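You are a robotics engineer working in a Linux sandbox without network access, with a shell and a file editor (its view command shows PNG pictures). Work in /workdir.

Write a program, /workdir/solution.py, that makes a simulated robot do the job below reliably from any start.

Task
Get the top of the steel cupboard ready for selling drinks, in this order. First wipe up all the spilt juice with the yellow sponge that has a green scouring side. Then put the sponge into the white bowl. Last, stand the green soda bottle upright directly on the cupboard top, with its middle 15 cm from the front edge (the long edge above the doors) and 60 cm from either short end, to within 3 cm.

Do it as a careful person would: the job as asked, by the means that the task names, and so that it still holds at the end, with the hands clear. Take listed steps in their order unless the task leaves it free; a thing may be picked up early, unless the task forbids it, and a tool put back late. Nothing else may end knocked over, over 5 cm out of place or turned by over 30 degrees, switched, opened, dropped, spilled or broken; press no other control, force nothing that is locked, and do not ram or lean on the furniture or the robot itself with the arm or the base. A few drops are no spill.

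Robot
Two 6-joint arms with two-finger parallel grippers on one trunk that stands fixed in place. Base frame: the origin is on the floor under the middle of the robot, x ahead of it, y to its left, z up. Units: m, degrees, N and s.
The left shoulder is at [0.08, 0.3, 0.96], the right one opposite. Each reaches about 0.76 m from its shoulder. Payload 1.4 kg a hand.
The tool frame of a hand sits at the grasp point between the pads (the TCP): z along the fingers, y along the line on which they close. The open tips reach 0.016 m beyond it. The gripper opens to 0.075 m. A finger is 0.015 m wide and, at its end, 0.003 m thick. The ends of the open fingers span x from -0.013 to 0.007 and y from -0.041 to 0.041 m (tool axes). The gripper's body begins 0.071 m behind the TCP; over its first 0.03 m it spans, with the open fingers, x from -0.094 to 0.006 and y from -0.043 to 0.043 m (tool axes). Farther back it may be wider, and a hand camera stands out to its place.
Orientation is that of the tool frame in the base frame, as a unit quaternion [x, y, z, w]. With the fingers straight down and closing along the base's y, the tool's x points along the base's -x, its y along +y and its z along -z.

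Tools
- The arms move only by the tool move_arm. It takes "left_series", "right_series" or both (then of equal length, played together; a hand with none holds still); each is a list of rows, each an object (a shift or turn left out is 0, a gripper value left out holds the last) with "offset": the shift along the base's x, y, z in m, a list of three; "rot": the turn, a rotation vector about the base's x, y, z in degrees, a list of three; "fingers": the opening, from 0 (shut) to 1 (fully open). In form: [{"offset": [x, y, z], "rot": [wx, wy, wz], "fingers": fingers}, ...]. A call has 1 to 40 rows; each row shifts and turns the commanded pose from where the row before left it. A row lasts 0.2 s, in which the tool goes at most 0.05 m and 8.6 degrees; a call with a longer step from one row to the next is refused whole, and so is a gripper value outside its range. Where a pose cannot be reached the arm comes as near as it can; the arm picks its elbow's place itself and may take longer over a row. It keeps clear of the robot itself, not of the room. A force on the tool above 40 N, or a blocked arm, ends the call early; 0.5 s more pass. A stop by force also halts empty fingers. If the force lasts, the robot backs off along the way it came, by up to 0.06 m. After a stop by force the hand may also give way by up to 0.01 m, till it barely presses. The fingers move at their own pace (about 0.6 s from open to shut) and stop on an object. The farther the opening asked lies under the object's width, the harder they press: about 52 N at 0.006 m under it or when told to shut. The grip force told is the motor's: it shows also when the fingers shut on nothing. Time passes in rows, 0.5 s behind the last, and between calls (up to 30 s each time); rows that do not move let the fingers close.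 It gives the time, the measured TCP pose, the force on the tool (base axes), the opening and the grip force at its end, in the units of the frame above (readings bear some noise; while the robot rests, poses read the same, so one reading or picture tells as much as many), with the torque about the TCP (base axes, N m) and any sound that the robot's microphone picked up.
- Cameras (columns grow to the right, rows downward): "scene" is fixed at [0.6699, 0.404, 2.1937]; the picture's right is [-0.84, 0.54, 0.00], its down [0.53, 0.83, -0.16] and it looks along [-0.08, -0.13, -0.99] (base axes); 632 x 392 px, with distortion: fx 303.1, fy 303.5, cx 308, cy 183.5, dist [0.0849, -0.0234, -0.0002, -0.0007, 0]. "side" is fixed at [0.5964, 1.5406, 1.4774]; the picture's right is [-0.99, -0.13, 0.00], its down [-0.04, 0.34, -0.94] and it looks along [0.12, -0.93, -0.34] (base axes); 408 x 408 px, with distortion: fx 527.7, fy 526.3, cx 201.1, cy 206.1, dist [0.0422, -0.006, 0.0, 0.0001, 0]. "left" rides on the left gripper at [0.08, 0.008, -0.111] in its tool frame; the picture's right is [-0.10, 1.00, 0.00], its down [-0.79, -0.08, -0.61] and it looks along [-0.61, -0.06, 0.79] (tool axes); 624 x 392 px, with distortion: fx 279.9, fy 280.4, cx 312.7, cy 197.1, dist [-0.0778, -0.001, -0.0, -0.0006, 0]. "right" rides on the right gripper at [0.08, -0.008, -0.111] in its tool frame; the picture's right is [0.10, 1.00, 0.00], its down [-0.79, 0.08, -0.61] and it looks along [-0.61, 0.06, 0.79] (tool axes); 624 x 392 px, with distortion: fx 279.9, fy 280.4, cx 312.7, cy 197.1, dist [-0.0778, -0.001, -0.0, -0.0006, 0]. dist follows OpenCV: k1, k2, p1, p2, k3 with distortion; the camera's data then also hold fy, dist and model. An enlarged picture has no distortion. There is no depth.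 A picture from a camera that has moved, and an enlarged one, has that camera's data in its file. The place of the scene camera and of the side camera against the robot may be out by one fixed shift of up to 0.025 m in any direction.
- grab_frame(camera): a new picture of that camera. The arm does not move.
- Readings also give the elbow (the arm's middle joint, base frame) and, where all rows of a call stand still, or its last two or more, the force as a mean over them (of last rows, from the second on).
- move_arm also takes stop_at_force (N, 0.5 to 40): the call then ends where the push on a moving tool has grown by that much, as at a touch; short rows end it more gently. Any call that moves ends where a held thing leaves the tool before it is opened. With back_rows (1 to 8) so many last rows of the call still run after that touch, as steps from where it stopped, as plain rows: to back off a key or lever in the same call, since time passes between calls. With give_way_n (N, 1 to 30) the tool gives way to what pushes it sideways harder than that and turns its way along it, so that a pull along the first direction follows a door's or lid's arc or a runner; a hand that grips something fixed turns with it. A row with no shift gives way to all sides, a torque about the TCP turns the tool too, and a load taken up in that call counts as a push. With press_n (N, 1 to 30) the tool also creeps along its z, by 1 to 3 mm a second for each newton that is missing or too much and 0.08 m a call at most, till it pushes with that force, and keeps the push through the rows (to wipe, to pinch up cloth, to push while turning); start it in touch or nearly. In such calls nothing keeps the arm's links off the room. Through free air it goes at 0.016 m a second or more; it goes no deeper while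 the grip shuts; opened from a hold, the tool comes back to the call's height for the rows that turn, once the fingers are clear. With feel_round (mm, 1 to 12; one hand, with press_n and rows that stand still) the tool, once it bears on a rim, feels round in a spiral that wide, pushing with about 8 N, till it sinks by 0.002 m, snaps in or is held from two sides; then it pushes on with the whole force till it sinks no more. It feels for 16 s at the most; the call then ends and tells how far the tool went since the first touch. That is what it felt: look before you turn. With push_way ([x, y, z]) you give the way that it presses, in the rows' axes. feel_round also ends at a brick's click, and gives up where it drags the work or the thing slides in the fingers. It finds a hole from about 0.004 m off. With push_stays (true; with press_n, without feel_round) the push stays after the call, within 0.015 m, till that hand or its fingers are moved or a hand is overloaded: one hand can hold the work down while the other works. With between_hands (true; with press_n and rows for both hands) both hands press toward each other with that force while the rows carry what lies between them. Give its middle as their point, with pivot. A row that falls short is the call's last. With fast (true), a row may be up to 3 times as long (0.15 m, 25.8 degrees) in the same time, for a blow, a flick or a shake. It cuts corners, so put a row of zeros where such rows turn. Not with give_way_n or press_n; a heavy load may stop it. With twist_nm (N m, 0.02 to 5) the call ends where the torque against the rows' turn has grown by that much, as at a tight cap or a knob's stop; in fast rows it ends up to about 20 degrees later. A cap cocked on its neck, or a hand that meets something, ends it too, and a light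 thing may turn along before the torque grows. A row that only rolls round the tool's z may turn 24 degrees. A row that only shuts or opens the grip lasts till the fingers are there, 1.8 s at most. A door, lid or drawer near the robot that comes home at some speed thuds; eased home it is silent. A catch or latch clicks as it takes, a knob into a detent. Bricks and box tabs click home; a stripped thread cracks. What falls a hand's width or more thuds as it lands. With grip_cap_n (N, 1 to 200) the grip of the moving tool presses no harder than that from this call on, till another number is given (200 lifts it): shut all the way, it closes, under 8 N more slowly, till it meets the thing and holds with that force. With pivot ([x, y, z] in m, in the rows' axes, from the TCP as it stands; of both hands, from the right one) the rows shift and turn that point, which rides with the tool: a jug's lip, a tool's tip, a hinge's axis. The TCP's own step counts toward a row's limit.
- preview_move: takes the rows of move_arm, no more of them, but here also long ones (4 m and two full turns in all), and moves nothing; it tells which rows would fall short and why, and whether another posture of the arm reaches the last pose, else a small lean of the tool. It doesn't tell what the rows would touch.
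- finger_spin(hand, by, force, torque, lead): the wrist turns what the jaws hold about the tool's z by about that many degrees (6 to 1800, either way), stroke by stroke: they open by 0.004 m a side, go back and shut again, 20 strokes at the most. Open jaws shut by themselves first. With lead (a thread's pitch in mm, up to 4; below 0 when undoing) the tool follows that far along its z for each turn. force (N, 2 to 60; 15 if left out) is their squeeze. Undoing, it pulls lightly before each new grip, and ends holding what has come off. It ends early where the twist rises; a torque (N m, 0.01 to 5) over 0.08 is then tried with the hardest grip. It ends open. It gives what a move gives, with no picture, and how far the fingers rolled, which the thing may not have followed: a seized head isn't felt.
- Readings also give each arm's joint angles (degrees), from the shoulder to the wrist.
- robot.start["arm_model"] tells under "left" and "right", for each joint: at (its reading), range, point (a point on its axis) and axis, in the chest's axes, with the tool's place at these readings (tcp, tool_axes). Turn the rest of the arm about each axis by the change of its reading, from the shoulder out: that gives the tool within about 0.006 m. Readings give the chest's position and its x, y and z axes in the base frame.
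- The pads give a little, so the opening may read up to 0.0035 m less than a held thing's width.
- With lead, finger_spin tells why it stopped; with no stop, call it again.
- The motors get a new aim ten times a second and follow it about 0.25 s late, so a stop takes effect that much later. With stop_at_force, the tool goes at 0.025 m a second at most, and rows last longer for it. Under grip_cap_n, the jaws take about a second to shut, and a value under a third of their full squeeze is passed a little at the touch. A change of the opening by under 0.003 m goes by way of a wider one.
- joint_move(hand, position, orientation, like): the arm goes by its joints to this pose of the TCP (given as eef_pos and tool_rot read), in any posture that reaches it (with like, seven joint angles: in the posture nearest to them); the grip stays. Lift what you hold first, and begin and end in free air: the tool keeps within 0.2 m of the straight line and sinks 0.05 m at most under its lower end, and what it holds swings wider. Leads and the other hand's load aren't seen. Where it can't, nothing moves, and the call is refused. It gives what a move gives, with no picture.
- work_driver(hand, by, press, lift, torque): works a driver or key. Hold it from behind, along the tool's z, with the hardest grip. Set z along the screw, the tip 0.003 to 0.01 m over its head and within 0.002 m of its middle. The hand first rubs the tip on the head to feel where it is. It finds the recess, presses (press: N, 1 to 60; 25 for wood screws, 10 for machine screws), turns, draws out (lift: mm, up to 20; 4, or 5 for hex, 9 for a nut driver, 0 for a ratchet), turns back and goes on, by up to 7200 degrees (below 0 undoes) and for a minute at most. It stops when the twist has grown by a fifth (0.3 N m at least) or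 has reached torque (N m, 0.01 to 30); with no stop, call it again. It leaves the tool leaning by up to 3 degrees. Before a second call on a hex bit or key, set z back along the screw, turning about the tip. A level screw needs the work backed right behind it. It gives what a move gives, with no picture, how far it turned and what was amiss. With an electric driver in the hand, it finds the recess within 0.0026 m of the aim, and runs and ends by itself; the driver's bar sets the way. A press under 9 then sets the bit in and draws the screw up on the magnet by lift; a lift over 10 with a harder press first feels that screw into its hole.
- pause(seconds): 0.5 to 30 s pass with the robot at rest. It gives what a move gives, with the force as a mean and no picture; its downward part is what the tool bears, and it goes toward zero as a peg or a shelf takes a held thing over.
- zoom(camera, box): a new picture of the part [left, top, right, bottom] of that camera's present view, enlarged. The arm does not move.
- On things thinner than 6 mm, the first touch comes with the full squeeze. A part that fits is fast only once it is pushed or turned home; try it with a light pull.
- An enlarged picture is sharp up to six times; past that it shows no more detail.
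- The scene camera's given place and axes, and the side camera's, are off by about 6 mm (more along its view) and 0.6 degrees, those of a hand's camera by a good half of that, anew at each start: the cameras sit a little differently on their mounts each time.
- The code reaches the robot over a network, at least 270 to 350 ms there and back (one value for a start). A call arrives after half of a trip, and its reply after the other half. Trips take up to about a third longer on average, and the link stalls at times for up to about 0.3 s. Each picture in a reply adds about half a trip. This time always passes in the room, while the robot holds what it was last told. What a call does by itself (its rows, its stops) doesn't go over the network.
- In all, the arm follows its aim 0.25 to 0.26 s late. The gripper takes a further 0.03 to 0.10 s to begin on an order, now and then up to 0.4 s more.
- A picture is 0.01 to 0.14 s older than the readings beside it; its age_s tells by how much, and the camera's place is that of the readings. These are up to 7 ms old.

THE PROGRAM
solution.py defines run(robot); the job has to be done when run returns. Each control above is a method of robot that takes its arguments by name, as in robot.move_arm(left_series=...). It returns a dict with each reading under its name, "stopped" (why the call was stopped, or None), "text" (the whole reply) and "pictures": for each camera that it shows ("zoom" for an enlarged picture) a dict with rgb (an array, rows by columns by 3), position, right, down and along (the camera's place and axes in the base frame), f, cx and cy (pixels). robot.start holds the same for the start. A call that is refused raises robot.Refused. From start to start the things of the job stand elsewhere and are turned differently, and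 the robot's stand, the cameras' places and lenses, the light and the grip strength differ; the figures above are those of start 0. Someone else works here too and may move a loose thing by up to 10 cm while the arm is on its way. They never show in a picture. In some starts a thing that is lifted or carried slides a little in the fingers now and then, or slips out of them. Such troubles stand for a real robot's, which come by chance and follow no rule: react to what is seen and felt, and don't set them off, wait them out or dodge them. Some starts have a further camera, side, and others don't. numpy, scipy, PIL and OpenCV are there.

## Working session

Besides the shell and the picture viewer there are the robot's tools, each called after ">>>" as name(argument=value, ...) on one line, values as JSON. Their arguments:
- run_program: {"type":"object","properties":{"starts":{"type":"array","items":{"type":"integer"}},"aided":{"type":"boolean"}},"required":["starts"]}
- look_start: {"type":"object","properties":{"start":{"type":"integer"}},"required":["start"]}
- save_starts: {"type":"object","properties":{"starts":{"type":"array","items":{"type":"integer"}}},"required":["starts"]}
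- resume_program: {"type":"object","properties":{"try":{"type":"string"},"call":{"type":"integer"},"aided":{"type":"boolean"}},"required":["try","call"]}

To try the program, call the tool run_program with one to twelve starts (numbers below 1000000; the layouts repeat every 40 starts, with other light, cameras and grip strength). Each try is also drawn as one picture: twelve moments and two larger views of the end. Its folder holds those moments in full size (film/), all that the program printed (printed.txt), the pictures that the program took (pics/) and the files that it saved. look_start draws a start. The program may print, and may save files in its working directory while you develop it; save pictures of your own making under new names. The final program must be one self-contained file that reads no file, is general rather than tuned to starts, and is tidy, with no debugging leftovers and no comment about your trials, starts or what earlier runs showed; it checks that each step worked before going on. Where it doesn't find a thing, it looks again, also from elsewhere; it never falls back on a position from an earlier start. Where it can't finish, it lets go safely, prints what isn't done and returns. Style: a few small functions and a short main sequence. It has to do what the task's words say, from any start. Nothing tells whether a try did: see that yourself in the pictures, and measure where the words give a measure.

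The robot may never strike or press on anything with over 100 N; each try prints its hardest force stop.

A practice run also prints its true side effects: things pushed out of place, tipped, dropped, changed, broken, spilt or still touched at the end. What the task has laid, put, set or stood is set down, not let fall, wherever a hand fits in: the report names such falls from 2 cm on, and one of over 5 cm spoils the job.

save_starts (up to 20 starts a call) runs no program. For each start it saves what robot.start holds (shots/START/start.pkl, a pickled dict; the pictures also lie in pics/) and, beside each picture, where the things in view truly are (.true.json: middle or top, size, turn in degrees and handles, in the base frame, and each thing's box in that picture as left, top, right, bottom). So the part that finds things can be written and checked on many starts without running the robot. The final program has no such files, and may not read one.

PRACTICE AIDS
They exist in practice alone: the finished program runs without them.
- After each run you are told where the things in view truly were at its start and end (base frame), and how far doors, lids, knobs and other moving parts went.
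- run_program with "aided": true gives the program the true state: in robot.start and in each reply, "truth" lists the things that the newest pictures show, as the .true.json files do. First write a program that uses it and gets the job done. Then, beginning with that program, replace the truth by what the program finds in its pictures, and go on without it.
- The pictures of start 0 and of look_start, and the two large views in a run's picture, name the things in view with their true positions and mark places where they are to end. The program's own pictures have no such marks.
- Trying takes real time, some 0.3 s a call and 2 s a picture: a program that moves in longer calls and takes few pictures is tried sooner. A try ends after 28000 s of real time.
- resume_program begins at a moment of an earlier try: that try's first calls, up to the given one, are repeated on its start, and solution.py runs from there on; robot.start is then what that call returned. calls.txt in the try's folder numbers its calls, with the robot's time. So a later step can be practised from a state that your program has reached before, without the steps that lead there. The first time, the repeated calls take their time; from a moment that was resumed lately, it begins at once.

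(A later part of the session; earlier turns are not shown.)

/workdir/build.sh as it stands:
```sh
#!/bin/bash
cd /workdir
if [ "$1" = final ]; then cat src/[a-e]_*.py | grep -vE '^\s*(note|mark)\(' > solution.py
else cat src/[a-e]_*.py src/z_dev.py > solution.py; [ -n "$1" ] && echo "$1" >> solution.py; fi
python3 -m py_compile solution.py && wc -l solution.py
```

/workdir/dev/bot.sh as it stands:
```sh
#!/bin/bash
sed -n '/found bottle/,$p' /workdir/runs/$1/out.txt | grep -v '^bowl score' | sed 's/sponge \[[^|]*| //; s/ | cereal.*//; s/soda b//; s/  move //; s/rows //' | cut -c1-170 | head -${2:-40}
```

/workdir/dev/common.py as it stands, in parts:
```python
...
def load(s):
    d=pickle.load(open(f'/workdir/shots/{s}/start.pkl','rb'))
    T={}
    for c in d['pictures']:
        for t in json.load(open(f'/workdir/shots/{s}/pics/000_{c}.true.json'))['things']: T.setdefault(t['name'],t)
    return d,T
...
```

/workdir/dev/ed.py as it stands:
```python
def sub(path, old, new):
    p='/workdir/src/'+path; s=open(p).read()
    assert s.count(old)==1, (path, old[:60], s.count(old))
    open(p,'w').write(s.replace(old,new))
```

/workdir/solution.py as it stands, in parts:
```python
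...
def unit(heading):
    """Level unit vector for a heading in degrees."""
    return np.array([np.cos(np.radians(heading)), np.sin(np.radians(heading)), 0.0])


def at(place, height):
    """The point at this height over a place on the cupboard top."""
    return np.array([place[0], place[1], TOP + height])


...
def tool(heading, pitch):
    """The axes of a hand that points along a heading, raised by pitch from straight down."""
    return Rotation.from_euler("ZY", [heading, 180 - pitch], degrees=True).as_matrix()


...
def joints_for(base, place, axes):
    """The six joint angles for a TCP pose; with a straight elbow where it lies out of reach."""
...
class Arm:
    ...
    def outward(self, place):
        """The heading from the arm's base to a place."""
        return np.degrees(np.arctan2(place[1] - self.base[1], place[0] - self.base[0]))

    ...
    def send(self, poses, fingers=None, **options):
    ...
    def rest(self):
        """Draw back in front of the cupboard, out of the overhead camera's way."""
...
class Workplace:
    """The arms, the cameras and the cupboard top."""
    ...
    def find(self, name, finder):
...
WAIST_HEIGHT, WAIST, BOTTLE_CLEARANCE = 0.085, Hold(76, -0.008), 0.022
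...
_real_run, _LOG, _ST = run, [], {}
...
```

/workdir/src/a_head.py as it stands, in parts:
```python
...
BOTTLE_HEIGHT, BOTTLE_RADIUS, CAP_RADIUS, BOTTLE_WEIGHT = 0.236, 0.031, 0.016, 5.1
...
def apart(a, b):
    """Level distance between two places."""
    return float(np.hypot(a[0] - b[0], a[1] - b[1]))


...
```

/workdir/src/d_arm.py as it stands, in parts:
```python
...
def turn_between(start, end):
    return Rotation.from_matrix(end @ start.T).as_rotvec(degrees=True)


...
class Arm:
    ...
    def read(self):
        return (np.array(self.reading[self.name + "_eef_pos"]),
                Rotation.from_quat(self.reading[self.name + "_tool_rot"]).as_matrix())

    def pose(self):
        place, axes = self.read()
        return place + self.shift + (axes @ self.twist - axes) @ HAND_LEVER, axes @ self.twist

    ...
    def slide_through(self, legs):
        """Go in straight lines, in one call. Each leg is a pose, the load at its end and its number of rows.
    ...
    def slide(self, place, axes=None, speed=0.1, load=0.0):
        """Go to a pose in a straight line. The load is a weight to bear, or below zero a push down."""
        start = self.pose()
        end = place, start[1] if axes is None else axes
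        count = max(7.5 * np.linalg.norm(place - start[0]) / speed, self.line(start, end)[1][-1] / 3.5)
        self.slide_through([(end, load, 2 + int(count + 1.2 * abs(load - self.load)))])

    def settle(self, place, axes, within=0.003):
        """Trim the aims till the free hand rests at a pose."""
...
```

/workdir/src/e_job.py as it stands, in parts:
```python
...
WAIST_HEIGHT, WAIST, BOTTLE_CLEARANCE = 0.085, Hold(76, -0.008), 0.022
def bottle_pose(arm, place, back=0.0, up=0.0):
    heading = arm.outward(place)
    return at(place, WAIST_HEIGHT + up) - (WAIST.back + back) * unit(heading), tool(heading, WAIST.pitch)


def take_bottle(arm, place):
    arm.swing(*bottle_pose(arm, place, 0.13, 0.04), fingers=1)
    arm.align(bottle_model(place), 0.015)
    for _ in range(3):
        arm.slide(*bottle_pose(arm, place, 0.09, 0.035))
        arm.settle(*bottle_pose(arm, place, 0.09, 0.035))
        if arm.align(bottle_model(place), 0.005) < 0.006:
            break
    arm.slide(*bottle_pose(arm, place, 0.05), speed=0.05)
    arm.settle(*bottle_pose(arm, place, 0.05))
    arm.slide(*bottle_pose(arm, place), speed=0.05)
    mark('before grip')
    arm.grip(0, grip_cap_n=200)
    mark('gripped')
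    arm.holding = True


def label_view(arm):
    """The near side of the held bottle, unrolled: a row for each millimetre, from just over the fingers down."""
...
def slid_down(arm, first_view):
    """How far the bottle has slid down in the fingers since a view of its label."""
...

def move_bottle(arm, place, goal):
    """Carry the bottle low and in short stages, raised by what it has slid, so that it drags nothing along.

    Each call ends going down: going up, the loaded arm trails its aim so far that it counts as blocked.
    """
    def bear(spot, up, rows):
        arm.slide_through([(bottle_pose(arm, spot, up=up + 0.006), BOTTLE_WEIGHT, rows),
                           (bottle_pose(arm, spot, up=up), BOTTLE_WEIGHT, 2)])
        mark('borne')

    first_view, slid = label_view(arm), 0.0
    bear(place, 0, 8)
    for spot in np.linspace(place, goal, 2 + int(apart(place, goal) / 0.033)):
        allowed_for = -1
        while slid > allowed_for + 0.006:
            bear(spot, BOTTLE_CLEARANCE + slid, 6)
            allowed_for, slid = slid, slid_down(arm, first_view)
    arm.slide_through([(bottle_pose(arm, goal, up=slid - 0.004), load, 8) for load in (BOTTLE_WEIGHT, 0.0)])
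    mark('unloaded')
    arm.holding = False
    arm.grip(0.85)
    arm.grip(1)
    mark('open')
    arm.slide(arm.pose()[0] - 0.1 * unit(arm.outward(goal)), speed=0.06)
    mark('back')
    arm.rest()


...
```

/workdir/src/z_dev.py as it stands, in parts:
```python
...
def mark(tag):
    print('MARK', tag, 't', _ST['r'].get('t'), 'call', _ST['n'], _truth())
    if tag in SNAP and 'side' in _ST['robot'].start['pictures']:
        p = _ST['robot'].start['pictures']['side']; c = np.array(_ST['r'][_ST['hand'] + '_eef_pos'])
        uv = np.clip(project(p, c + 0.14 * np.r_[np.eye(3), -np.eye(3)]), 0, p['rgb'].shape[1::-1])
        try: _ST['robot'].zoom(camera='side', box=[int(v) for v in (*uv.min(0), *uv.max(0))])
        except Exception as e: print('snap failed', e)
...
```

View /workdir/dev/v.png

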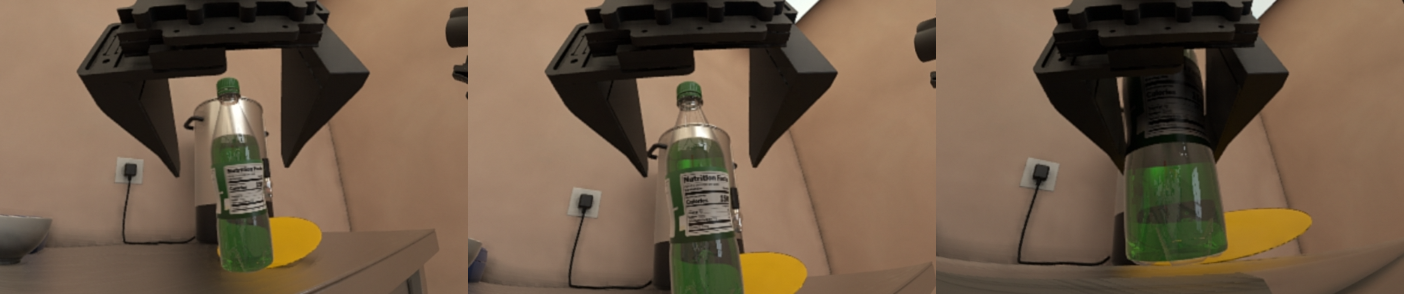

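```bash
cd /workdir/dev; python3 - <<'EOF'
from ed import sub
s=open('/workdir/src/e_job.py').read()
a=s.index('def move_bottle'); b=s.index("    mark('unloaded')")
s=s[:a]+'''def move_bottle(arm, place, goal, higher):
    """Carry the bottle low and in short stages, raised by what it has slid, so that it drags nothing along.

    Each stage is a small hop. The loaded arm trails its aim far, and counts as blocked if a call ends idle.
    """
    def hop(start, end, up, *first):
        arm.slide_through([*first, (bottle_pose(arm, (start + end) / 2, up=up + 0.012), BOTTLE_WEIGHT, 5),
                           (bottle_pose(arm, end, up=up), BOTTLE_WEIGHT, 3)])
        mark('borne')
        return higher + slid_down(arm, first_view)

    first_view, allowed_for = label_view(arm), higher
    slid = hop(place, place, BOTTLE_CLEARANCE + higher, (arm.pose(), BOTTLE_WEIGHT, 8))
    spots = np.linspace(place, goal, 2 + int(apart(place, goal) / 0.033))
    for start, end in zip(spots, spots[1:]):
        while slid > allowed_for + 0.006:
            allowed_for, slid = slid, hop(start, start, BOTTLE_CLEARANCE + slid)
        slid = hop(start, end, BOTTLE_CLEARANCE + allowed_for)
    arm.slide_through([(bottle_pose(arm, goal, up=slid - 0.004), load, 8) for load in (BOTTLE_WEIGHT, 0.0)])
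'''+s[b:]
open('/workdir/src/e_job.py','w').write(s)
sub('e_job.py','''def take_bottle(arm, place):
''','''def take_bottle(arm, place):
    """Grip the bottle at its waist; higher if it leans, lest the camera touch the top. Returns by how much."""
''')
sub('e_job.py','''    arm.slide(*bottle_pose(arm, place, 0.05), speed=0.05)
    arm.settle(*bottle_pose(arm, place, 0.05))
    arm.slide(*bottle_pose(arm, place), speed=0.05)
''','''    higher = np.interp(np.linalg.norm(turn_between(np.eye(3), arm.twist)), [7, 13], [0, 0.02])
    arm.slide(*bottle_pose(arm, place, 0.05, higher), speed=0.05)
    arm.settle(*bottle_pose(arm, place, 0.05, higher))
    arm.slide(*bottle_pose(arm, place, 0, higher), speed=0.05)
''')
sub('e_job.py','''    mark('gripped')
    arm.holding = True
''','''    mark('gripped')
    arm.holding = True
    return higher
''')
sub('e_job.py','''        take_bottle(arm, place)
        move_bottle(arm, place, goal)
''','''        move_bottle(arm, place, goal, take_bottle(arm, place))
''')
print('ok')
EOF
cd ..; ./build.sh "SNAP=('in bowl','released')"
```

```text
ok
1054 solution.py
```

>>> run_program(starts=[1,15,16,17,18,19,20,21], aided=true)

```text
start 1: the program ran to its end; ended at 346 s after 162 calls; force stops 0; side effects: none; picture: runs/029_start1/film.png
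truly, at the start (base frame, m): sponge middle [0.55, 0.343, 0.916]; cereal bowl middle [0.828, 0.263, 0.934], turned 2.0 degrees; soda bottle middle [0.62, -0.1, 1.02], turned 0.0 degrees; steel cupboard top top [0.792, 0.15, 0.9], turned -90.0 degrees; plastic plate middle [0.62, -0.1, 0.906], turned 0.0 degrees; lid middle [0.62, -0.1, 1.132], turned 0.0 degrees; urn tap lever middle [0.753, -0.23, 1.073], turned to 0.0 degrees (shut 0.0, open 60.0); dish cloth middle [0.701, 0.569, 0.901]; urn heat dial middle [0.8, -0.17, 0.951], turned to 180.0 degrees (shut 180.0, open 0.0); right steel cupboard sliding door middle [0.564, -0.116, 0.528], slid to 0.0 (shut 0.0, open 0.44)
truly, at the end (base frame, m): sponge middle [0.802, 0.267, 0.943]; cereal bowl middle [0.813, 0.263, 0.934], turned -7.0 degrees; soda bottle middle [0.616, -0.082, 1.02], turned 10.0 degrees; steel cupboard top top [0.792, 0.15, 0.9], turned -90.0 degrees; lid middle [0.616, -0.082, 1.132], turned 10.0 degrees; plastic plate middle [0.624, -0.102, 0.906], turned 0.0 degrees; urn tap lever middle [0.753, -0.23, 1.073], turned to 0.0 degrees (shut 0.0, open 60.0)
truly, parts that move: urn tap lever turns from 0 (shut) to 60 (open) degrees: 0 at the start, 0 to 0 on the way, 0 at the end; urn heat dial turns from 180 (shut) to 0 (open) degrees: 180 at the start, 180 to 180 on the way, 180 at the end; right steel cupboard sliding door slides from 0 (shut) to 440 (open) mm: 0 at the start, 0 to 0 on the way, 0 at the end; lunch box clip turns from 0 (shut) to 95 (open) degrees: 0 at the start, 0 to 0 on the way, 0 at the end; left steel cupboard sliding door slides from 0 (shut) to 440 (open) mm: 0 at the start, 0 to 0 on the way, 0 at the end; lunch box lid turns from 0 (shut) to 105 (open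) degrees: -0 at the start, -0 to -0 on the way, -0 at the end
Trying again: the left arm stopped: stopped in row 8 (left hand): the arm was blocked; the commanded pose is now the measured one
Trying again: the left arm stopped: stopped in row 16 (left hand): the arm was blocked; the commanded pose is now the measured one
Trying again: the left arm stopped: stopped in row 16 (left hand): the arm was blocked; the commanded pose is now the measured one
Trying again: the left arm stopped: stopped in row 16 (left hand): the arm was blocked; the commanded pose is now the measured one
Trying again: the left arm stopped: stopped in row 16 (left hand): the arm was blocked; the commanded pose is now the measured one
Trying again: the left arm stopped: stopped in row 16 (left hand): the arm was blocked; the commanded pose is now the measured one
Not done: standing the bottle at its place (it did not work in several attempts).

start 15: the program ran to its end; ended at 182 s after 89 calls; force stops 0; side effects: none; picture: runs/029_start15/film.png
truly, at the start (base frame, m): sponge middle [0.722, 0.347, 0.916]; cereal bowl middle [0.786, 0.181, 0.934], turned 86.0 degrees; soda bottle middle [0.57, -0.1, 1.02], turned 0.0 degrees; steel cupboard top top [0.742, 0.15, 0.9], turned -90.0 degrees; plastic plate middle [0.57, -0.1, 0.906], turned 0.0 degrees; lid middle [0.57, -0.1, 1.132], turned 0.0 degrees; urn tap lever middle [0.703, -0.23, 1.073], turned to 0.0 degrees (shut 0.0, open 60.0); dish cloth middle [0.651, 0.569, 0.901]; urn heat dial middle [0.75, -0.17, 0.951], turned to 180.0 degrees (shut 180.0, open 0.0); left steel cupboard sliding door middle [0.492, 0.416, 0.528], slid to 0.0 (shut 0.0, open 0.44); right steel cupboard sliding door middle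 [0.514, -0.116, 0.528], slid to 0.0 (shut 0.0, open 0.44)
truly, at the end (base frame, m): sponge middle [0.783, 0.182, 0.941]; cereal bowl middle [0.786, 0.181, 0.934], turned 86.0 degrees; soda bottle middle [0.596, 0.151, 1.016], turned 28.0 degrees; steel cupboard top top [0.742, 0.15, 0.9], turned -90.0 degrees; lid middle [0.596, 0.151, 1.128], turned 28.0 degrees; plastic plate middle [0.57, -0.1, 0.906], turned 0.0 degrees; urn tap lever middle [0.703, -0.23, 1.073], turned to 0.0 degrees (shut 0.0, open 60.0); dish cloth middle [0.651, 0.569, 0.901]
truly, parts that move: urn tap lever turns from 0 (shut) to 60 (open) degrees: 0 at the start, 0 to 0 on the way, 0 at the end; urn heat dial turns from 180 (shut) to 0 (open) degrees: 180 at the start, 180 to 180 on the way, 180 at the end; left steel cupboard sliding door slides from 0 (shut) to 440 (open) mm: 0 at the start, 0 to 0 on the way, 0 at the end; right steel cupboard sliding door slides from 0 (shut) to 440 (open) mm: 0 at the start, 0 to 0 on the way, 0 at the end; lunch box clip turns from 0 (shut) to 95 (open) degrees: 0 at the start, 0 to 0 on the way, 0 at the end; lunch box lid turns from 0 (shut) to 105 (open) degrees: -0 at the start, -0 to -0 on the way, -0 at the end; spray bottle trigger turns from 0 (shut) to 20 (open) degrees: -0 at the start, -0 to -0 on the way, -0 at the end
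The job is done.

start 16: the program ran to its end; ended at 186 s after 89 calls; force stops 0; side effects: none; picture: runs/029_start16/film.png
truly, at the start (base frame, m): sponge middle [0.505, 0.135, 0.916]; cereal bowl middle [0.732, 0.163, 0.934], turned 168.0 degrees; soda bottle middle [0.57, -0.2, 1.02], turned 0.0 degrees; steel cupboard top top [0.742, 0.05, 0.9], turned -90.0 degrees; plastic plate middle [0.57, -0.2, 0.906], turned 0.0 degrees; dish cloth middle [0.651, 0.469, 0.901]; lid middle [0.57, -0.2, 1.132], turned 0.0 degrees; urn tap lever middle [0.703, -0.33, 1.073], turned to 0.0 degrees (shut 0.0, open 60.0); urn heat dial middle [0.75, -0.27, 0.951], turned to 180.0 degrees (shut 180.0, open 0.0); left steel cupboard sliding door middle [0.492, 0.316, 0.528], slid to 0.0 (shut 0.0, open 0.44); right steel cupboard sliding door middle [0.514, -0.216, 0.528], slid to 0.0 (shut 0.0, open 0.44)
truly, at the end (base frame, m): sponge middle [0.727, 0.162, 0.941]; cereal bowl middle [0.729, 0.163, 0.934], turned 172.0 degrees; soda bottle middle [0.598, 0.04, 1.016], turned 21.0 degrees; steel cupboard top top [0.742, 0.05, 0.9], turned -90.0 degrees; plastic plate middle [0.57, -0.2, 0.906], turned 0.0 degrees; dish cloth middle [0.651, 0.469, 0.901]; urn tap lever middle [0.703, -0.33, 1.073], turned to 0.0 degrees (shut 0.0, open 60.0); lid middle [0.598, 0.04, 1.128], turned 21.0 degrees; urn heat dial middle [0.75, -0.27, 0.951], turned to 180.0 degrees (shut 180.0, open 0.0)
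truly, parts that move: urn tap lever turns from 0 (shut) to 60 (open) degrees: 0 at the start, 0 to 0 on the way, 0 at the end; urn heat dial turns from 180 (shut) to 0 (open) degrees: 180 at the start, 180 to 180 on the way, 180 at the end; left steel cupboard sliding door slides from 0 (shut) to 440 (open) mm: 0 at the start, 0 to 0 on the way, 0 at the end; right steel cupboard sliding door slides from 0 (shut) to 440 (open) mm: 0 at the start, 0 to 0 on the way, 0 at the end; lunch box clip turns from 0 (shut) to 95 (open) degrees: 0 at the start, 0 to 0 on the way, 0 at the end; lunch box lid turns from 0 (shut) to 105 (open) degrees: -0 at the start, -0 to -0 on the way, -0 at the end
The job is done.

start 17: the program ran to its end; ended at 203 s after 101 calls; force stops 0; side effects: none; picture: runs/029_start17/film.png
truly, at the start (base frame, m): sponge middle [0.506, 0.226, 0.916]; cereal bowl middle [0.787, 0.066, 0.934], turned 83.0 degrees; soda bottle middle [0.57, -0.15, 1.02], turned 0.0 degrees; steel cupboard top top [0.742, 0.1, 0.9], turned -90.0 degrees; plastic plate middle [0.57, -0.15, 0.906], turned 0.0 degrees; dish cloth middle [0.651, 0.519, 0.901]; lid middle [0.57, -0.15, 1.132], turned 0.0 degrees; urn tap lever middle [0.703, -0.28, 1.073], turned to 0.0 degrees (shut 0.0, open 60.0); urn heat dial middle [0.75, -0.22, 0.951], turned to 180.0 degrees (shut 180.0, open 0.0); left steel cupboard sliding door middle [0.492, 0.366, 0.528], slid to 0.0 (shut 0.0, open 0.44); right steel cupboard sliding door middle [0.514, -0.166, 0.528], slid to 0.0 (shut 0.0, open 0.44)
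truly, at the end (base frame, m): sponge middle [0.779, 0.069, 0.942]; cereal bowl middle [0.786, 0.067, 0.934], turned 86.0 degrees; soda bottle middle [0.599, 0.099, 1.016], turned 21.0 degrees; steel cupboard top top [0.742, 0.1, 0.9], turned -90.0 degrees; plastic plate middle [0.57, -0.15, 0.906], turned 0.0 degrees; urn tap lever middle [0.703, -0.28, 1.073], turned to 0.0 degrees (shut 0.0, open 60.0); lid middle [0.599, 0.099, 1.128], turned 21.0 degrees; dish cloth middle [0.651, 0.519, 0.901]; urn heat dial middle [0.75, -0.22, 0.951], turned to 180.0 degrees (shut 180.0, open 0.0)
truly, parts that move: urn tap lever turns from 0 (shut) to 60 (open) degrees: 0 at the start, 0 to 0 on the way, 0 at the end; urn heat dial turns from 180 (shut) to 0 (open) degrees: 180 at the start, 180 to 180 on the way, 180 at the end; left steel cupboard sliding door slides from 0 (shut) to 440 (open) mm: 0 at the start, 0 to 0 on the way, 0 at the end; right steel cupboard sliding door slides from 0 (shut) to 440 (open) mm: 0 at the start, 0 to 0 on the way, 0 at the end; lunch box clip turns from 0 (shut) to 95 (open) degrees: 0 at the start, 0 to 0 on the way, 0 at the end; lunch box lid turns from 0 (shut) to 105 (open) degrees: -0 at the start, -0 to -0 on the way, -0 at the end
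The job is done.

start 18: the program ran to its end; ended at 168 s after 87 calls; force stops 0; side effects: none; picture: runs/029_start18/film.png
truly, at the start (base frame, m): sponge middle [0.562, 0.234, 0.916]; cereal bowl middle [0.737, 0.247, 0.934], turned -65.0 degrees; soda bottle middle [0.57, -0.15, 1.02], turned 0.0 degrees; steel cupboard top top [0.742, 0.1, 0.9], turned -90.0 degrees; plastic plate middle [0.57, -0.15, 0.906], turned 0.0 degrees; dish cloth middle [0.651, 0.519, 0.901]; lid middle [0.57, -0.15, 1.132], turned 0.0 degrees; urn tap lever middle [0.703, -0.28, 1.073], turned to 0.0 degrees (shut 0.0, open 60.0); urn heat dial middle [0.75, -0.22, 0.951], turned to 180.0 degrees (shut 180.0, open 0.0); left steel cupboard sliding door middle [0.492, 0.366, 0.528], slid to 0.0 (shut 0.0, open 0.44); right steel cupboard sliding door middle [0.514, -0.166, 0.528], slid to 0.0 (shut 0.0, open 0.44)
truly, at the end (base frame, m): sponge middle [0.733, 0.25, 0.941]; cereal bowl middle [0.737, 0.247, 0.934], turned -65.0 degrees; soda bottle middle [0.597, 0.099, 1.016], turned 21.0 degrees; steel cupboard top top [0.742, 0.1, 0.9], turned -90.0 degrees; plastic plate middle [0.57, -0.15, 0.906], turned 0.0 degrees; lid middle [0.597, 0.099, 1.128], turned 21.0 degrees; dish cloth middle [0.651, 0.519, 0.901]; urn tap lever middle [0.703, -0.28, 1.073], turned to 0.0 degrees (shut 0.0, open 60.0)
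truly, parts that move: urn tap lever turns from 0 (shut) to 60 (open) degrees: 0 at the start, 0 to 0 on the way, 0 at the end; urn heat dial turns from 180 (shut) to 0 (open) degrees: 180 at the start, 180 to 180 on the way, 180 at the end; left steel cupboard sliding door slides from 0 (shut) to 440 (open) mm: 0 at the start, 0 to 0 on the way, 0 at the end; right steel cupboard sliding door slides from 0 (shut) to 440 (open) mm: 0 at the start, 0 to 0 on the way, 0 at the end; lunch box clip turns from 0 (shut) to 95 (open) degrees: 0 at the start, 0 to 0 on the way, 0 at the end; lunch box lid turns from 0 (shut) to 105 (open) degrees: -0 at the start, -0 to -0 on the way, -0 at the end; spray bottle trigger turns from 0 (shut) to 20 (open) degrees: -0 at the start, -0 to -0 on the way, -0 at the end
The job is done.

start 19: the program ran to its end; ended at 241 s after 117 calls; force stops 0; side effects: none; picture: runs/029_start19/film.png
truly, at the start (base frame, m): sponge middle [0.713, 0.298, 0.916]; cereal bowl middle [0.759, 0.094, 0.934], turned -86.0 degrees; soda bottle middle [0.57, -0.15, 1.02], turned 0.0 degrees; steel cupboard top top [0.742, 0.1, 0.9], turned -90.0 degrees; plastic plate middle [0.57, -0.15, 0.906], turned 0.0 degrees; dish cloth middle [0.651, 0.519, 0.901]; lid middle [0.57, -0.15, 1.132], turned 0.0 degrees; urn tap lever middle [0.703, -0.28, 1.073], turned to 0.0 degrees (shut 0.0, open 60.0); urn heat dial middle [0.75, -0.22, 0.951], turned to 180.0 degrees (shut 180.0, open 0.0); left steel cupboard sliding door middle [0.492, 0.366, 0.528], slid to 0.0 (shut 0.0, open 0.44); right steel cupboard sliding door middle [0.514, -0.166, 0.528], slid to 0.0 (shut 0.0, open 0.44)
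truly, at the end (base frame, m): sponge middle [0.764, 0.098, 0.95]; cereal bowl middle [0.763, 0.096, 0.934], turned -91.0 degrees; soda bottle middle [0.595, 0.094, 1.016], turned -6.0 degrees; steel cupboard top top [0.742, 0.1, 0.9], turned -90.0 degrees; plastic plate middle [0.57, -0.15, 0.906], turned 0.0 degrees; lid middle [0.595, 0.094, 1.128], turned -6.0 degrees; urn tap lever middle [0.703, -0.28, 1.073], turned to 0.0 degrees (shut 0.0, open 60.0); dish cloth middle [0.651, 0.519, 0.901]
truly, parts that move: urn tap lever turns from 0 (shut) to 60 (open) degrees: 0 at the start, 0 to 0 on the way, 0 at the end; urn heat dial turns from 180 (shut) to 0 (open) degrees: 180 at the start, 180 to 180 on the way, 180 at the end; left steel cupboard sliding door slides from 0 (shut) to 440 (open) mm: 0 at the start, 0 to 0 on the way, 0 at the end; right steel cupboard sliding door slides from 0 (shut) to 440 (open) mm: 0 at the start, 0 to 0 on the way, 0 at the end; lunch box clip turns from 0 (shut) to 95 (open) degrees: 0 at the start, 0 to 0 on the way, 0 at the end; lunch box lid turns from 0 (shut) to 105 (open) degrees: -0 at the start, -0 to -0 on the way, -0 at the end; spray bottle trigger turns from 0 (shut) to 20 (open) degrees: -0 at the start, -0 to -0 on the way, -0 at the end
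The job is done.

start 20: the program ran to its end; ended at 196 s after 101 calls; force stops 0; side effects: none; picture: runs/029_start20/film.png
truly, at the start (base frame, m): sponge middle [0.6, 0.185, 0.916]; cereal bowl middle [0.76, 0.17, 0.934], turned 19.0 degrees; soda bottle middle [0.57, -0.15, 1.02], turned 0.0 degrees; steel cupboard top top [0.742, 0.1, 0.9], turned -90.0 degrees; plastic plate middle [0.57, -0.15, 0.906], turned 0.0 degrees; dish cloth middle [0.651, 0.519, 0.901]; lid middle [0.57, -0.15, 1.132], turned 0.0 degrees; urn tap lever middle [0.703, -0.28, 1.073], turned to 0.0 degrees (shut 0.0, open 60.0); urn heat dial middle [0.75, -0.22, 0.951], turned to 180.0 degrees (shut 180.0, open 0.0); left steel cupboard sliding door middle [0.492, 0.366, 0.528], slid to 0.0 (shut 0.0, open 0.44); right steel cupboard sliding door middle [0.514, -0.166, 0.528], slid to 0.0 (shut 0.0, open 0.44)
truly, at the end (base frame, m): sponge middle [0.754, 0.169, 0.941]; cereal bowl middle [0.758, 0.17, 0.934], turned 21.0 degrees; soda bottle middle [0.601, 0.097, 1.016], turned 22.0 degrees; steel cupboard top top [0.742, 0.1, 0.9], turned -90.0 degrees; plastic plate middle [0.57, -0.15, 0.906], turned 0.0 degrees; urn tap lever middle [0.703, -0.28, 1.073], turned to 0.0 degrees (shut 0.0, open 60.0); dish cloth middle [0.651, 0.519, 0.901]; lid middle [0.601, 0.097, 1.128], turned 22.0 degrees
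truly, parts that move: urn tap lever turns from 0 (shut) to 60 (open) degrees: 0 at the start, 0 to 0 on the way, 0 at the end; urn heat dial turns from 180 (shut) to 0 (open) degrees: 180 at the start, 180 to 180 on the way, 180 at the end; left steel cupboard sliding door slides from 0 (shut) to 440 (open) mm: 0 at the start, 0 to 0 on the way, 0 at the end; right steel cupboard sliding door slides from 0 (shut) to 440 (open) mm: 0 at the start, 0 to 0 on the way, 0 at the end; lunch box clip turns from 0 (shut) to 95 (open) degrees: 0 at the start, 0 to 0 on the way, 0 at the end; lunch box lid turns from 0 (shut) to 105 (open) degrees: -0 at the start, -0 to -0 on the way, -0 at the end
The job is done.

start 21: the program ran to its end; ended at 276 s after 142 calls; force stops 0; side effects: none; picture: runs/029_start21/film.png
truly, at the start (base frame, m): sponge middle [0.492, 0.29, 0.916]; cereal bowl middle [0.753, 0.189, 0.934], turned 82.0 degrees; soda bottle middle [0.57, -0.15, 1.02], turned 0.0 degrees; steel cupboard top top [0.742, 0.1, 0.9], turned -90.0 degrees; plastic plate middle [0.57, -0.15, 0.906], turned 0.0 degrees; lid middle [0.57, -0.15, 1.132], turned 0.0 degrees; urn tap lever middle [0.703, -0.28, 1.073], turned to 0.0 degrees (shut 0.0, open 60.0); urn heat dial middle [0.75, -0.22, 0.951], turned to 180.0 degrees (shut 180.0, open 0.0); right steel cupboard sliding door middle [0.514, -0.166, 0.528], slid to 0.0 (shut 0.0, open 0.44); dish cloth middle [0.651, 0.519, 0.901]; left steel cupboard sliding door middle [0.492, 0.366, 0.528], slid to 0.0 (shut 0.0, open 0.44)
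truly, at the end (base frame, m): sponge middle [0.752, 0.189, 0.94]; cereal bowl middle [0.753, 0.189, 0.934], turned 82.0 degrees; soda bottle middle [0.594, 0.099, 1.016], turned 22.0 degrees; steel cupboard top top [0.742, 0.1, 0.9], turned -90.0 degrees; plastic plate middle [0.57, -0.15, 0.906], turned 0.0 degrees; lid middle [0.594, 0.099, 1.128], turned 22.0 degrees; urn tap lever middle [0.703, -0.28, 1.073], turned to 0.0 degrees (shut 0.0, open 60.0); dish cloth middle [0.651, 0.519, 0.901]; urn heat dial middle [0.75, -0.22, 0.951], turned to 180.0 degrees (shut 180.0, open 0.0)
truly, parts that move: urn tap lever turns from 0 (shut) to 60 (open) degrees: 0 at the start, 0 to 0 on the way, 0 at the end; urn heat dial turns from 180 (shut) to 0 (open) degrees: 180 at the start, 180 to 180 on the way, 180 at the end; right steel cupboard sliding door slides from 0 (shut) to 440 (open) mm: 0 at the start, 0 to 0 on the way, 0 at the end; left steel cupboard sliding door slides from 0 (shut) to 440 (open) mm: 0 at the start, 0 to 0 on the way, 0 at the end; lunch box clip turns from 0 (shut) to 95 (open) degrees: 0 at the start, 0 to 0 on the way, 0 at the end; lunch box lid turns from 0 (shut) to 105 (open) degrees: -0 at the start, -0 to -0 on the way, -0 at the end
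Trying again: the fingers are empty
Trying again: the fingers are empty
The job is done.
```

```bash
cd /workdir; python3 dev/trail3.py 029_start1 029_start15; dev/bot.sh 029_start1 60 | grep -E 'load 5|MARK (b|g)|slid|!!' | cut -c1-130 | head -16; for s in 15 16 17 18 19 20 21; do echo $s $(grep -hE '^(slid|left over|turn|bottle off|Trying)' runs/029_start$s/out.txt | sed 's/ likeness.*//; s/slid //; s/ from.*//' | cut -c1-40 | tr '\n' ';'); done
```

```text
029_start1 78l:59/9.3 80l:97/14.9*STOP8/8 81l:35/4.4 95l:78/13.6*STOP16/16 96l:36/5.5 97l:36/5.4 111l:78/13.2*STOP16/16 112l:37/5.0 127l:58/9.4*STOP16/16 128l:36/4.4 129l:38/4.7 142l:78/13.6*STOP16/16 143l:35/5.0 144l:35/5.0 157l:57/9.5*STOP16/16 158l:35/4.1 159l:37/4.3
029_start15 66l:49/8.6 68l:73/11.3 70l:70/11.1 72l:68/10.7 74l:67/10.6 76l:64/10.5 78l:61/10.4 80l:50/8.8 82l:46/8.5
MARK before grip t 152.2 call 75  [0.62, -0.1, 1.02] foot 0.904
MARK gripped t 154.2 call 76  [0.619, -0.102, 1.021] tilt 1 foot 0.903
left 16 load 5.1 at [ 0.6269 -0.1147  1.009 ] err [-0.9 -0.9  2.2] dq [-0.2 -0.3  0.9 -1.5 -0.4  0.4] w 0.0552
MARK borne t 158.7 call 78  [0.619, -0.101, 1.04] tilt 1 foot 0.923
slid 0 likeness 0.94
!! {'stopped': 'stopped in row 8 (left hand): the arm was blocked; the commanded pose is now the measured one', 't': 162.1, "left 
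MARK before grip t 188.9 call 92  [0.621, -0.073, 1.021] tilt 1 foot 0.904
MARK gripped t 190.8 call 93  [0.62, -0.074, 1.021] tilt 1 foot 0.904
!! {'stopped': 'stopped in row 16 (left hand): the arm was blocked; the commanded pose is now the measured one', 't': 195.8, "left
MARK before grip t 223.5 call 108  [0.614, -0.074, 1.022] tilt 4 foot 0.903
MARK gripped t 225.4 call 109  [0.612, -0.076, 1.022] tilt 4 foot 0.903
!! {'stopped': 'stopped in row 16 (left hand): the arm was blocked; the commanded pose is now the measured one', 't': 230.5, "left
15 left over 0;bottle off [ -26. -254.];1;0;0;0;0;0;0;0;0;bottle off [ 2. -4.];
16 left over 0;bottle off [ -26. -250.];0;0;0;0;0;0;0;0;0;bottle off [ 2. -8.];
17 turn -65.0;left over 0;bottle off [ -26. -252.];1;0;0;0;0;0;0;0;0;bottle off [4. 0.];
18 left over 0;bottle off [ -26. -248.];0;0;0;0;0;0;0;0;0;bottle off [2. 2.];
19 turn -65.0;left over 0;bottle off [ -24. -252.];0;0;0;0;1;0;0;0;0;bottle off [16. -6.];0;0;bottle off [ 0. -6.];
20 turn 65.0;left over 0;bottle off [ -24. -250.];0;-1;0;0;0;0;0;0;0;bottle off [6. 0.];
21 left over 0;Trying again: the fingers are empty;Trying again: the fingers are empty;bottle off [ -24. -250.];0;0;0;0;0;0;0;0;0;bottle off [2. 2.];
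```

```bash
cd /workdir; grep -E 'MARK|!!|Trying|track|found|bowl \[|in bowl' runs/029_start21/out.txt | sed 's/ | soda b[^|]*//; s/"left joints[^]]*]//' | cut -c1-200 | sed -n '1,52p'; echo; grep -E 'MARK|!!|Trying|track|found|bowl \[|in bowl' runs/029_start19/out.txt | sed 's/ | soda b[^|]*//' | cut -c1-160 | sed -n '/MARK laid/,/found bottle/p' | head -16
```

```text
MARK start t 0.0 call 0 sponge [0.492, 0.29, 0.916] yaw 67| cereal [0.753, 0.189, 0.934]
found cupboard top Top(front=np.float64(0.4395499308225121), middle=np.float64(0.08500000000000074))
found juice (array([0.5966, 0.0523]), 1230)
found sponge Sponge(place=array([0.4863, 0.2753]), heading=67.38013458251953)
MARK before grip t 24.3 call 13 sponge [0.492, 0.29, 0.916] yaw 67| cereal [0.753, 0.189, 0.934]
MARK lifted t 29.6 call 15 sponge [0.491, 0.292, 0.949] yaw 66| cereal [0.753, 0.189, 0.934]
found bowl [0.7515 0.173 ]
track -3 17 width 50
track 0 0 width 50
MARK pressing t 45.5 call 23 sponge [0.622, 0.158, 0.919] yaw 154| cereal [0.753, 0.189, 0.934]
MARK stroke t 49.7 call 24 sponge [0.563, 0.028, 0.917] yaw 154| cereal [0.753, 0.189, 0.934]
MARK stroke t 51.7 call 25 sponge [0.592, 0.009, 0.917] yaw 154| cereal [0.753, 0.189, 0.934]
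MARK stroke t 55.4 call 26 sponge [0.64, 0.11, 0.917] yaw 154| cereal [0.753, 0.189, 0.934]
MARK stroke t 57.4 call 27 sponge [0.611, 0.129, 0.918] yaw 154| cereal [0.753, 0.189, 0.934]
found bowl [0.7515 0.173 ]
MARK laid t 69.3 call 35 sponge [0.51, 0.295, 0.916] yaw 176| cereal [0.753, 0.189, 0.934]
MARK flat t 76.2 call 37 sponge [0.51, 0.295, 0.916] yaw 176| cereal [0.753, 0.189, 0.934]
Trying again: the fingers are empty
found bowl [0.7515 0.173 ]
in bowl 0.0 0.0
found sponge Sponge(place=array([0.504 , 0.2801]), heading=176.8201675415039)
MARK before grip t 106.7 call 53 sponge [0.51, 0.295, 0.916] yaw 176| cereal [0.753, 0.189, 0.934]
MARK lifted t 112.5 call 55 sponge [0.51, 0.297, 0.951] yaw 175| cereal [0.753, 0.189, 0.934]
found bowl [0.7515 0.173 ]
MARK laid t 117.8 call 59 sponge [0.515, 0.293, 0.916] yaw 175| cereal [0.753, 0.189, 0.934]
MARK flat t 127.0 call 63 sponge [0.515, 0.293, 0.916] yaw 175| cereal [0.753, 0.189, 0.934]
MARK lifted t 133.2 call 65 sponge [0.523, 0.293, 0.953] yaw 169| cereal [0.753, 0.189, 0.934]
!! {'stopped': 'stopped in row 2 (left hand): the held thing left the tool; the commanded pose is now the measured one', 't': 134.3, , 'stopped in row 2 (left hand)': 'the held thing left the tool; th
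Trying again: the fingers are empty
found bowl [0.7515 0.173 ]
in bowl 0.0 0.0
found sponge Sponge(place=array([0.5325, 0.299 ]), heading=180.0)
MARK before grip t 158.7 call 81 sponge [0.538, 0.313, 0.916] yaw 0| cereal [0.753, 0.189, 0.934]
MARK lifted t 163.5 call 83 sponge [0.538, 0.315, 0.947] yaw 179| cereal [0.753, 0.189, 0.934]
found bowl [0.7515 0.173 ]
MARK laid t 168.8 call 87 sponge [0.514, 0.292, 0.916] yaw 176| cereal [0.753, 0.189, 0.934]
MARK flat t 178.0 call 91 sponge [0.514, 0.292, 0.916] yaw 176| cereal [0.753, 0.189, 0.934]
MARK lifted t 183.4 call 93 sponge [0.519, 0.291, 0.949] yaw 176| cereal [0.753, 0.189, 0.934]
track -4 5 width 48
bowl [0.7495 0.173 ]
track 0 0 width 49
bowl [0.7395 0.173 ]
MARK in bowl t 198.9 call 99 sponge [0.754, 0.187, 0.947] yaw 170| cereal [0.753, 0.189, 0.934]
MARK released t 204.3 call 103 sponge [0.752, 0.189, 0.94] yaw 167| cereal [0.753, 0.189, 0.934]
found bowl [0.7495 0.175 ]
in bowl 0.006059999999999999 0.0
found bottle [ 0.5655 -0.165 ]
MARK before grip t 229.2 call 116 sponge [0.752, 0.189, 0.94] yaw 167| cereal [0.753, 0.189, 0.934]
MARK gripped t 231.1 call 117 sponge [0.752, 0.189, 0.94] yaw 167| cereal [0.753, 0.189, 0.934]
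MARK borne t 235.6 call 119 sponge [0.752, 0.189, 0.94] yaw 167| cereal [0.753, 0.189, 0.934]
MARK borne t 238.5 call 121 sponge [0.752, 0.189, 0.94] yaw 167| cereal [0.753, 0.189, 0.934]
MARK borne t 241.3 call 123 sponge [0.752, 0.189, 0.94] yaw 167| cereal [0.753, 0.189, 0.934]

MARK laid t 91.5 call 45 sponge [0.526, 0.296, 0.932] yaw 23| cereal [0.763, 0.096, 0.934]
MARK flat t 98.4 call 47 sponge [0.526, 0.296, 0.932] yaw 23| cereal [0.763, 0.096, 0.934]
MARK lifted t 104.9 call 49 sponge [0.528, 0.296, 0.965] yaw 12| cereal [0.763, 0.096, 0.934]
bowl [0.7652 0.087 ]
bowl [0.7652 0.089 ]
MARK in bowl t 121.7 call 55 sponge [0.779, 0.099, 0.966] yaw 177| cereal [0.763, 0.096, 0.934]
MARK released t 127.4 call 59 sponge [0.764, 0.098, 0.95] yaw 179| cereal [0.763, 0.096, 0.934]
found bowl [0.7652 0.087 ]
in bowl 0.002892 0.0
found bottle [ 0.5712 -0.163 ]
```

```bash
cd /workdir; python3 - <<'EOF'
import sys; sys.path.insert(0,'dev')
from common import *
from collections import defaultdict
D=defaultdict(list)
for s in range(40):
    d,T=load(s); t=T['steel cupboard top']; D[tuple((t.get('top') or t.get('centre'))[:2])].append(s)
for k in D: print(k,D[k])
EOF
grep -n 'MARK' runs/029_start15/out.txt | sed -n '/released/,/gripped/p' | cut -c1-60; sed -n 54,60p runs/029_start15/calls.txt
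cat > src/x1.py <<'EOF'
def _real_run(robot):
    work = Workplace(robot); arm = work.left; _ST['hand'] = 'left'
    arm.aim_unsure = True; arm.rest()
    work.top = work.find('t', find_top); place = work.find('b', find_bottle); take_bottle(arm, place)
    P = lambda r, up, h=-25, dp=0: (at(arm.base + r * unit(h), WAIST_HEIGHT + up), tool(h, 76 + dp))
    r0, h0 = apart(place, arm.base) + 0.008, arm.outward(place)
    arm.slide_through([(arm.pose(), 5.1, 8), (P(r0, 0.05, h0), 5.1, 6), (P(0.56, 0.06, -22), 5.1, 16), (P(0.58, 0.04, -22), 5.1, 4)])
    def go(tag, f):
        try:
            f(); p, R = arm.read()
            print('RES', tag, 'ok', round(1000 * np.linalg.norm(arm.aim[0] - p)), np.linalg.norm(turn_between(R, arm.aim[1])).round(1), (joints_for(arm.base, *arm.aim) - joints_for(arm.base, p, R)).round(1), 'z', arm.pose()[0][2].round(3), 'F', _ST['r']['left_wrist_force']); return True
        except Upset as u:
            print('RES', tag, 'STOP', str(u)[22:70])
            try: arm.slide_through([(arm.pose(), 5.1, 8), (P(r - 0.02, 0.05, -22), 5.1, 6), (P(r, 0.03, -22), 5.1, 4)])
            except Upset: print('RES  recover STOP')
    for r in (0.54, 0.57, 0.6, 0.63, 0.66, 0.69):
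        go(f'{r} down', lambda: arm.slide_through([(P(r - 0.01, 0.045, -22), 5.1, 6), (P(r, 0.025, -22, -2), 5.1, 4)])) and go(' still', lambda: arm.send([arm.aim] * 2))
        go(f'{r} up', lambda: arm.slide_through([(P(r, 0.02, -22), 5.1, 3), (P(r, 0.032, -22), 5.1, 3)])) and go(' still', lambda: arm.send([arm.aim] * 2))
EOF
./build.sh; cat src/x1.py >> solution.py; python3 -m py_compile solution.py
```

```text
(0.742, 0.1) [0, 4, 5, 6, 10, 11, 13, 14, 17, 18, 19, 20, 21, 26, 32, 35, 36, 37, 39]
(0.792, 0.15) [1, 25, 29]
(0.742, 0.15) [2, 9, 12, 15, 27, 28, 38]
(0.742, 0.05) [3, 7, 16, 22, 33, 34]
(0.792, 0.1) [8, 31]
(0.742, 0.0) [23]
(0.792, 0.05) [24, 30]
65:MARK released t 107.0 call 51 sponge [0.783, 0.182, 0.941
81:MARK before grip t 132.4 call 63 sponge [0.783, 0.182, 0.
82:MARK gripped t 134.4 call 64 sponge [0.783, 0.182, 0.941]
54 116.2 s move_arm
55 116.7 s grab_frame
56 117.4 s zoom
57 118.0 s grab_frame
58 123.3 s move_arm
59 123.7 s grab_frame
60 126.2 s move_arm
1053 solution.py
```

>>> resume_program(try="029_start15", call=55, aided=true)

```text
start 15: the program ran to its end; ended at 203 s after 37 calls; force stops 0; side effects: soda is still touched; picture: runs/030_start15/film.png
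truly, at the start (base frame, m): sponge middle [0.722, 0.347, 0.916]; cereal bowl middle [0.786, 0.181, 0.934], turned 86.0 degrees; soda bottle middle [0.57, -0.1, 1.02], turned 0.0 degrees; steel cupboard top top [0.742, 0.15, 0.9], turned -90.0 degrees; plastic plate middle [0.57, -0.1, 0.906], turned 0.0 degrees; lid middle [0.57, -0.1, 1.132], turned 0.0 degrees; urn tap lever middle [0.703, -0.23, 1.073], turned to 0.0 degrees (shut 0.0, open 60.0); dish cloth middle [0.651, 0.569, 0.901]; urn heat dial middle [0.75, -0.17, 0.951], turned to 180.0 degrees (shut 180.0, open 0.0); left steel cupboard sliding door middle [0.492, 0.416, 0.528], slid to 0.0 (shut 0.0, open 0.44); right steel cupboard sliding door middle [0.514, -0.116, 0.528], slid to 0.0 (shut 0.0, open 0.44)
truly, at the end (base frame, m): sponge middle [0.783, 0.182, 0.941]; cereal bowl middle [0.786, 0.181, 0.934], turned 86.0 degrees; soda bottle middle [0.699, 0.031, 1.097], turned 23.0 degrees; steel cupboard top top [0.742, 0.15, 0.9], turned -90.0 degrees; lid middle [0.68, 0.04, 1.207], turned 23.0 degrees; urn heat dial middle [0.75, -0.17, 0.951], turned to 180.0 degrees (shut 180.0, open 0.0); plastic plate middle [0.57, -0.1, 0.906], turned 0.0 degrees; urn tap lever middle [0.703, -0.23, 1.073], turned to 0.0 degrees (shut 0.0, open 60.0); urn cord middle [0.985, 0.003, 0.948]; urn middle [0.833, -0.23, 1.095], turned -90.0 degrees; urn plug middle [1.045, 0.04, 1.12], turned -90.0 degrees; lunch box clip middle [0.87, 0.33, 0.945], turned to 0.0 degrees (shut 0.0, open 95.0); urn lid middle [0.859, -0.23, 1.307], turned -90.0 degrees; lunch box lid middle [0.945, 0.33, 0.967], turned to -0.0 degrees (shut 0.0, open 105.0); lunch box middle [0.948, 0.33, 0.921], turned -90.0 degrees
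truly, parts that move: urn tap lever turns from 0 (shut) to 60 (open) degrees: 0 at the start, 0 to 0 on the way, 0 at the end; urn heat dial turns from 180 (shut) to 0 (open) degrees: 180 at the start, 180 to 180 on the way, 180 at the end; left steel cupboard sliding door slides from 0 (shut) to 440 (open) mm: 0 at the start, 0 to 0 on the way, 0 at the end; right steel cupboard sliding door slides from 0 (shut) to 440 (open) mm: 0 at the start, 0 to 0 on the way, 0 at the end; lunch box clip turns from 0 (shut) to 95 (open) degrees: 0 at the start, 0 to 0 on the way, 0 at the end; lunch box lid turns from 0 (shut) to 105 (open) degrees: -0 at the start, -0 to -0 on the way, -0 at the end; spray bottle trigger turns from 0 (shut) to 20 (open) degrees: -0 at the start, -0 to -0 on the way, -0 at the end
```

```bash
cd /workdir; grep -E 'RES|Trace|Error' runs/030_start15/out.txt | cut -c1-150
```

```text
RES 0.54 down ok 55 9.3 [-0.1 -1.1 -2.4 -5.7 -0.2 -0.2] z 1.015 F [-5.8, 2.3, -5.0]
RES  still ok 55 9.3 [-0.  -1.1 -2.4 -5.8 -0.  -0.2] z 1.015 F [-5.0, 2.1, -5.4]
RES 0.54 up ok 68 10.8 [-0.1 -2.9 -2.  -5.9  0.   0.1] z 1.018 F [-0.1, -0.2, -8.3]
RES  still ok 68 10.8 [-0.1 -2.9 -2.  -5.8  0.   0.1] z 1.019 F [0.4, -0.8, -8.4]
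RES 0.57 down ok 55 9.0 [ 0.1 -1.3 -2.3 -5.4  0.3  0. ] z 1.013 F [-6.2, 2.1, -6.4]
RES  still ok 55 9.0 [ 0.1 -1.3 -2.3 -5.4  0.2  0. ] z 1.013 F [-5.0, 2.5, -5.6]
RES 0.57 up ok 73 11.2 [-0.2 -3.  -2.3 -5.9 -0.2  0.2] z 1.016 F [-2.8, 1.2, -9.2]
RES  still ok 72 11.0 [-0.2 -3.  -2.1 -5.9 -0.2  0.1] z 1.018 F [1.3, 0.3, -8.1]
RES 0.6 down ok 55 9.0 [ 0.2 -1.3 -2.2 -5.5  0.2 -0.2] z 1.014 F [-5.2, 2.1, -7.2]
RES  still ok 55 9.0 [ 0.2 -1.3 -2.2 -5.5  0.2 -0.2] z 1.014 F [-4.4, 2.0, -5.8]
RES 0.6 up ok 75 11.1 [-0.2 -3.2 -2.1 -5.9  0.1  0.2] z 1.017 F [-5.1, 0.7, -8.0]
RES  still STOP stopped in row 2 (left hand): the arm was blocke
RES 0.63 down ok 25 2.9 [ 0.1 -2.3  0.8 -1.3  0.4 -0.3] z 1.046 F [-6.9, 2.4, -5.8]
RES  still ok 25 2.9 [ 0.1 -2.3  0.8 -1.4  0.4 -0.3] z 1.046 F [-6.9, 2.6, -4.5]
RES 0.63 up STOP stopped in row 6 (left hand): the arm was blocke
RES 0.66 down ok 16 1.3 [ 0.1 -1.8  0.7 -0.3  0.1 -0.3] z 1.057 F [-6.4, 2.3, -6.4]
RES  still ok 16 1.3 [ 0.1 -1.8  0.7 -0.2  0.1 -0.3] z 1.057 F [-8.0, 3.0, -6.0]
RES 0.66 up STOP stopped in row 6 (left hand): the arm was blocke
RES 0.69 down ok 16 1.2 [ 0.1 -2.   1.3 -0.5  0.3 -0.4] z 1.06 F [-9.0, 4.6, -6.7]
RES  still ok 16 1.3 [ 0.1 -2.2  1.8 -0.8  0.4 -0.3] z 1.06 F [-9.6, 3.3, -7.3]
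RES 0.69 up STOP stopped in row 6 (left hand): the arm was blocke
```

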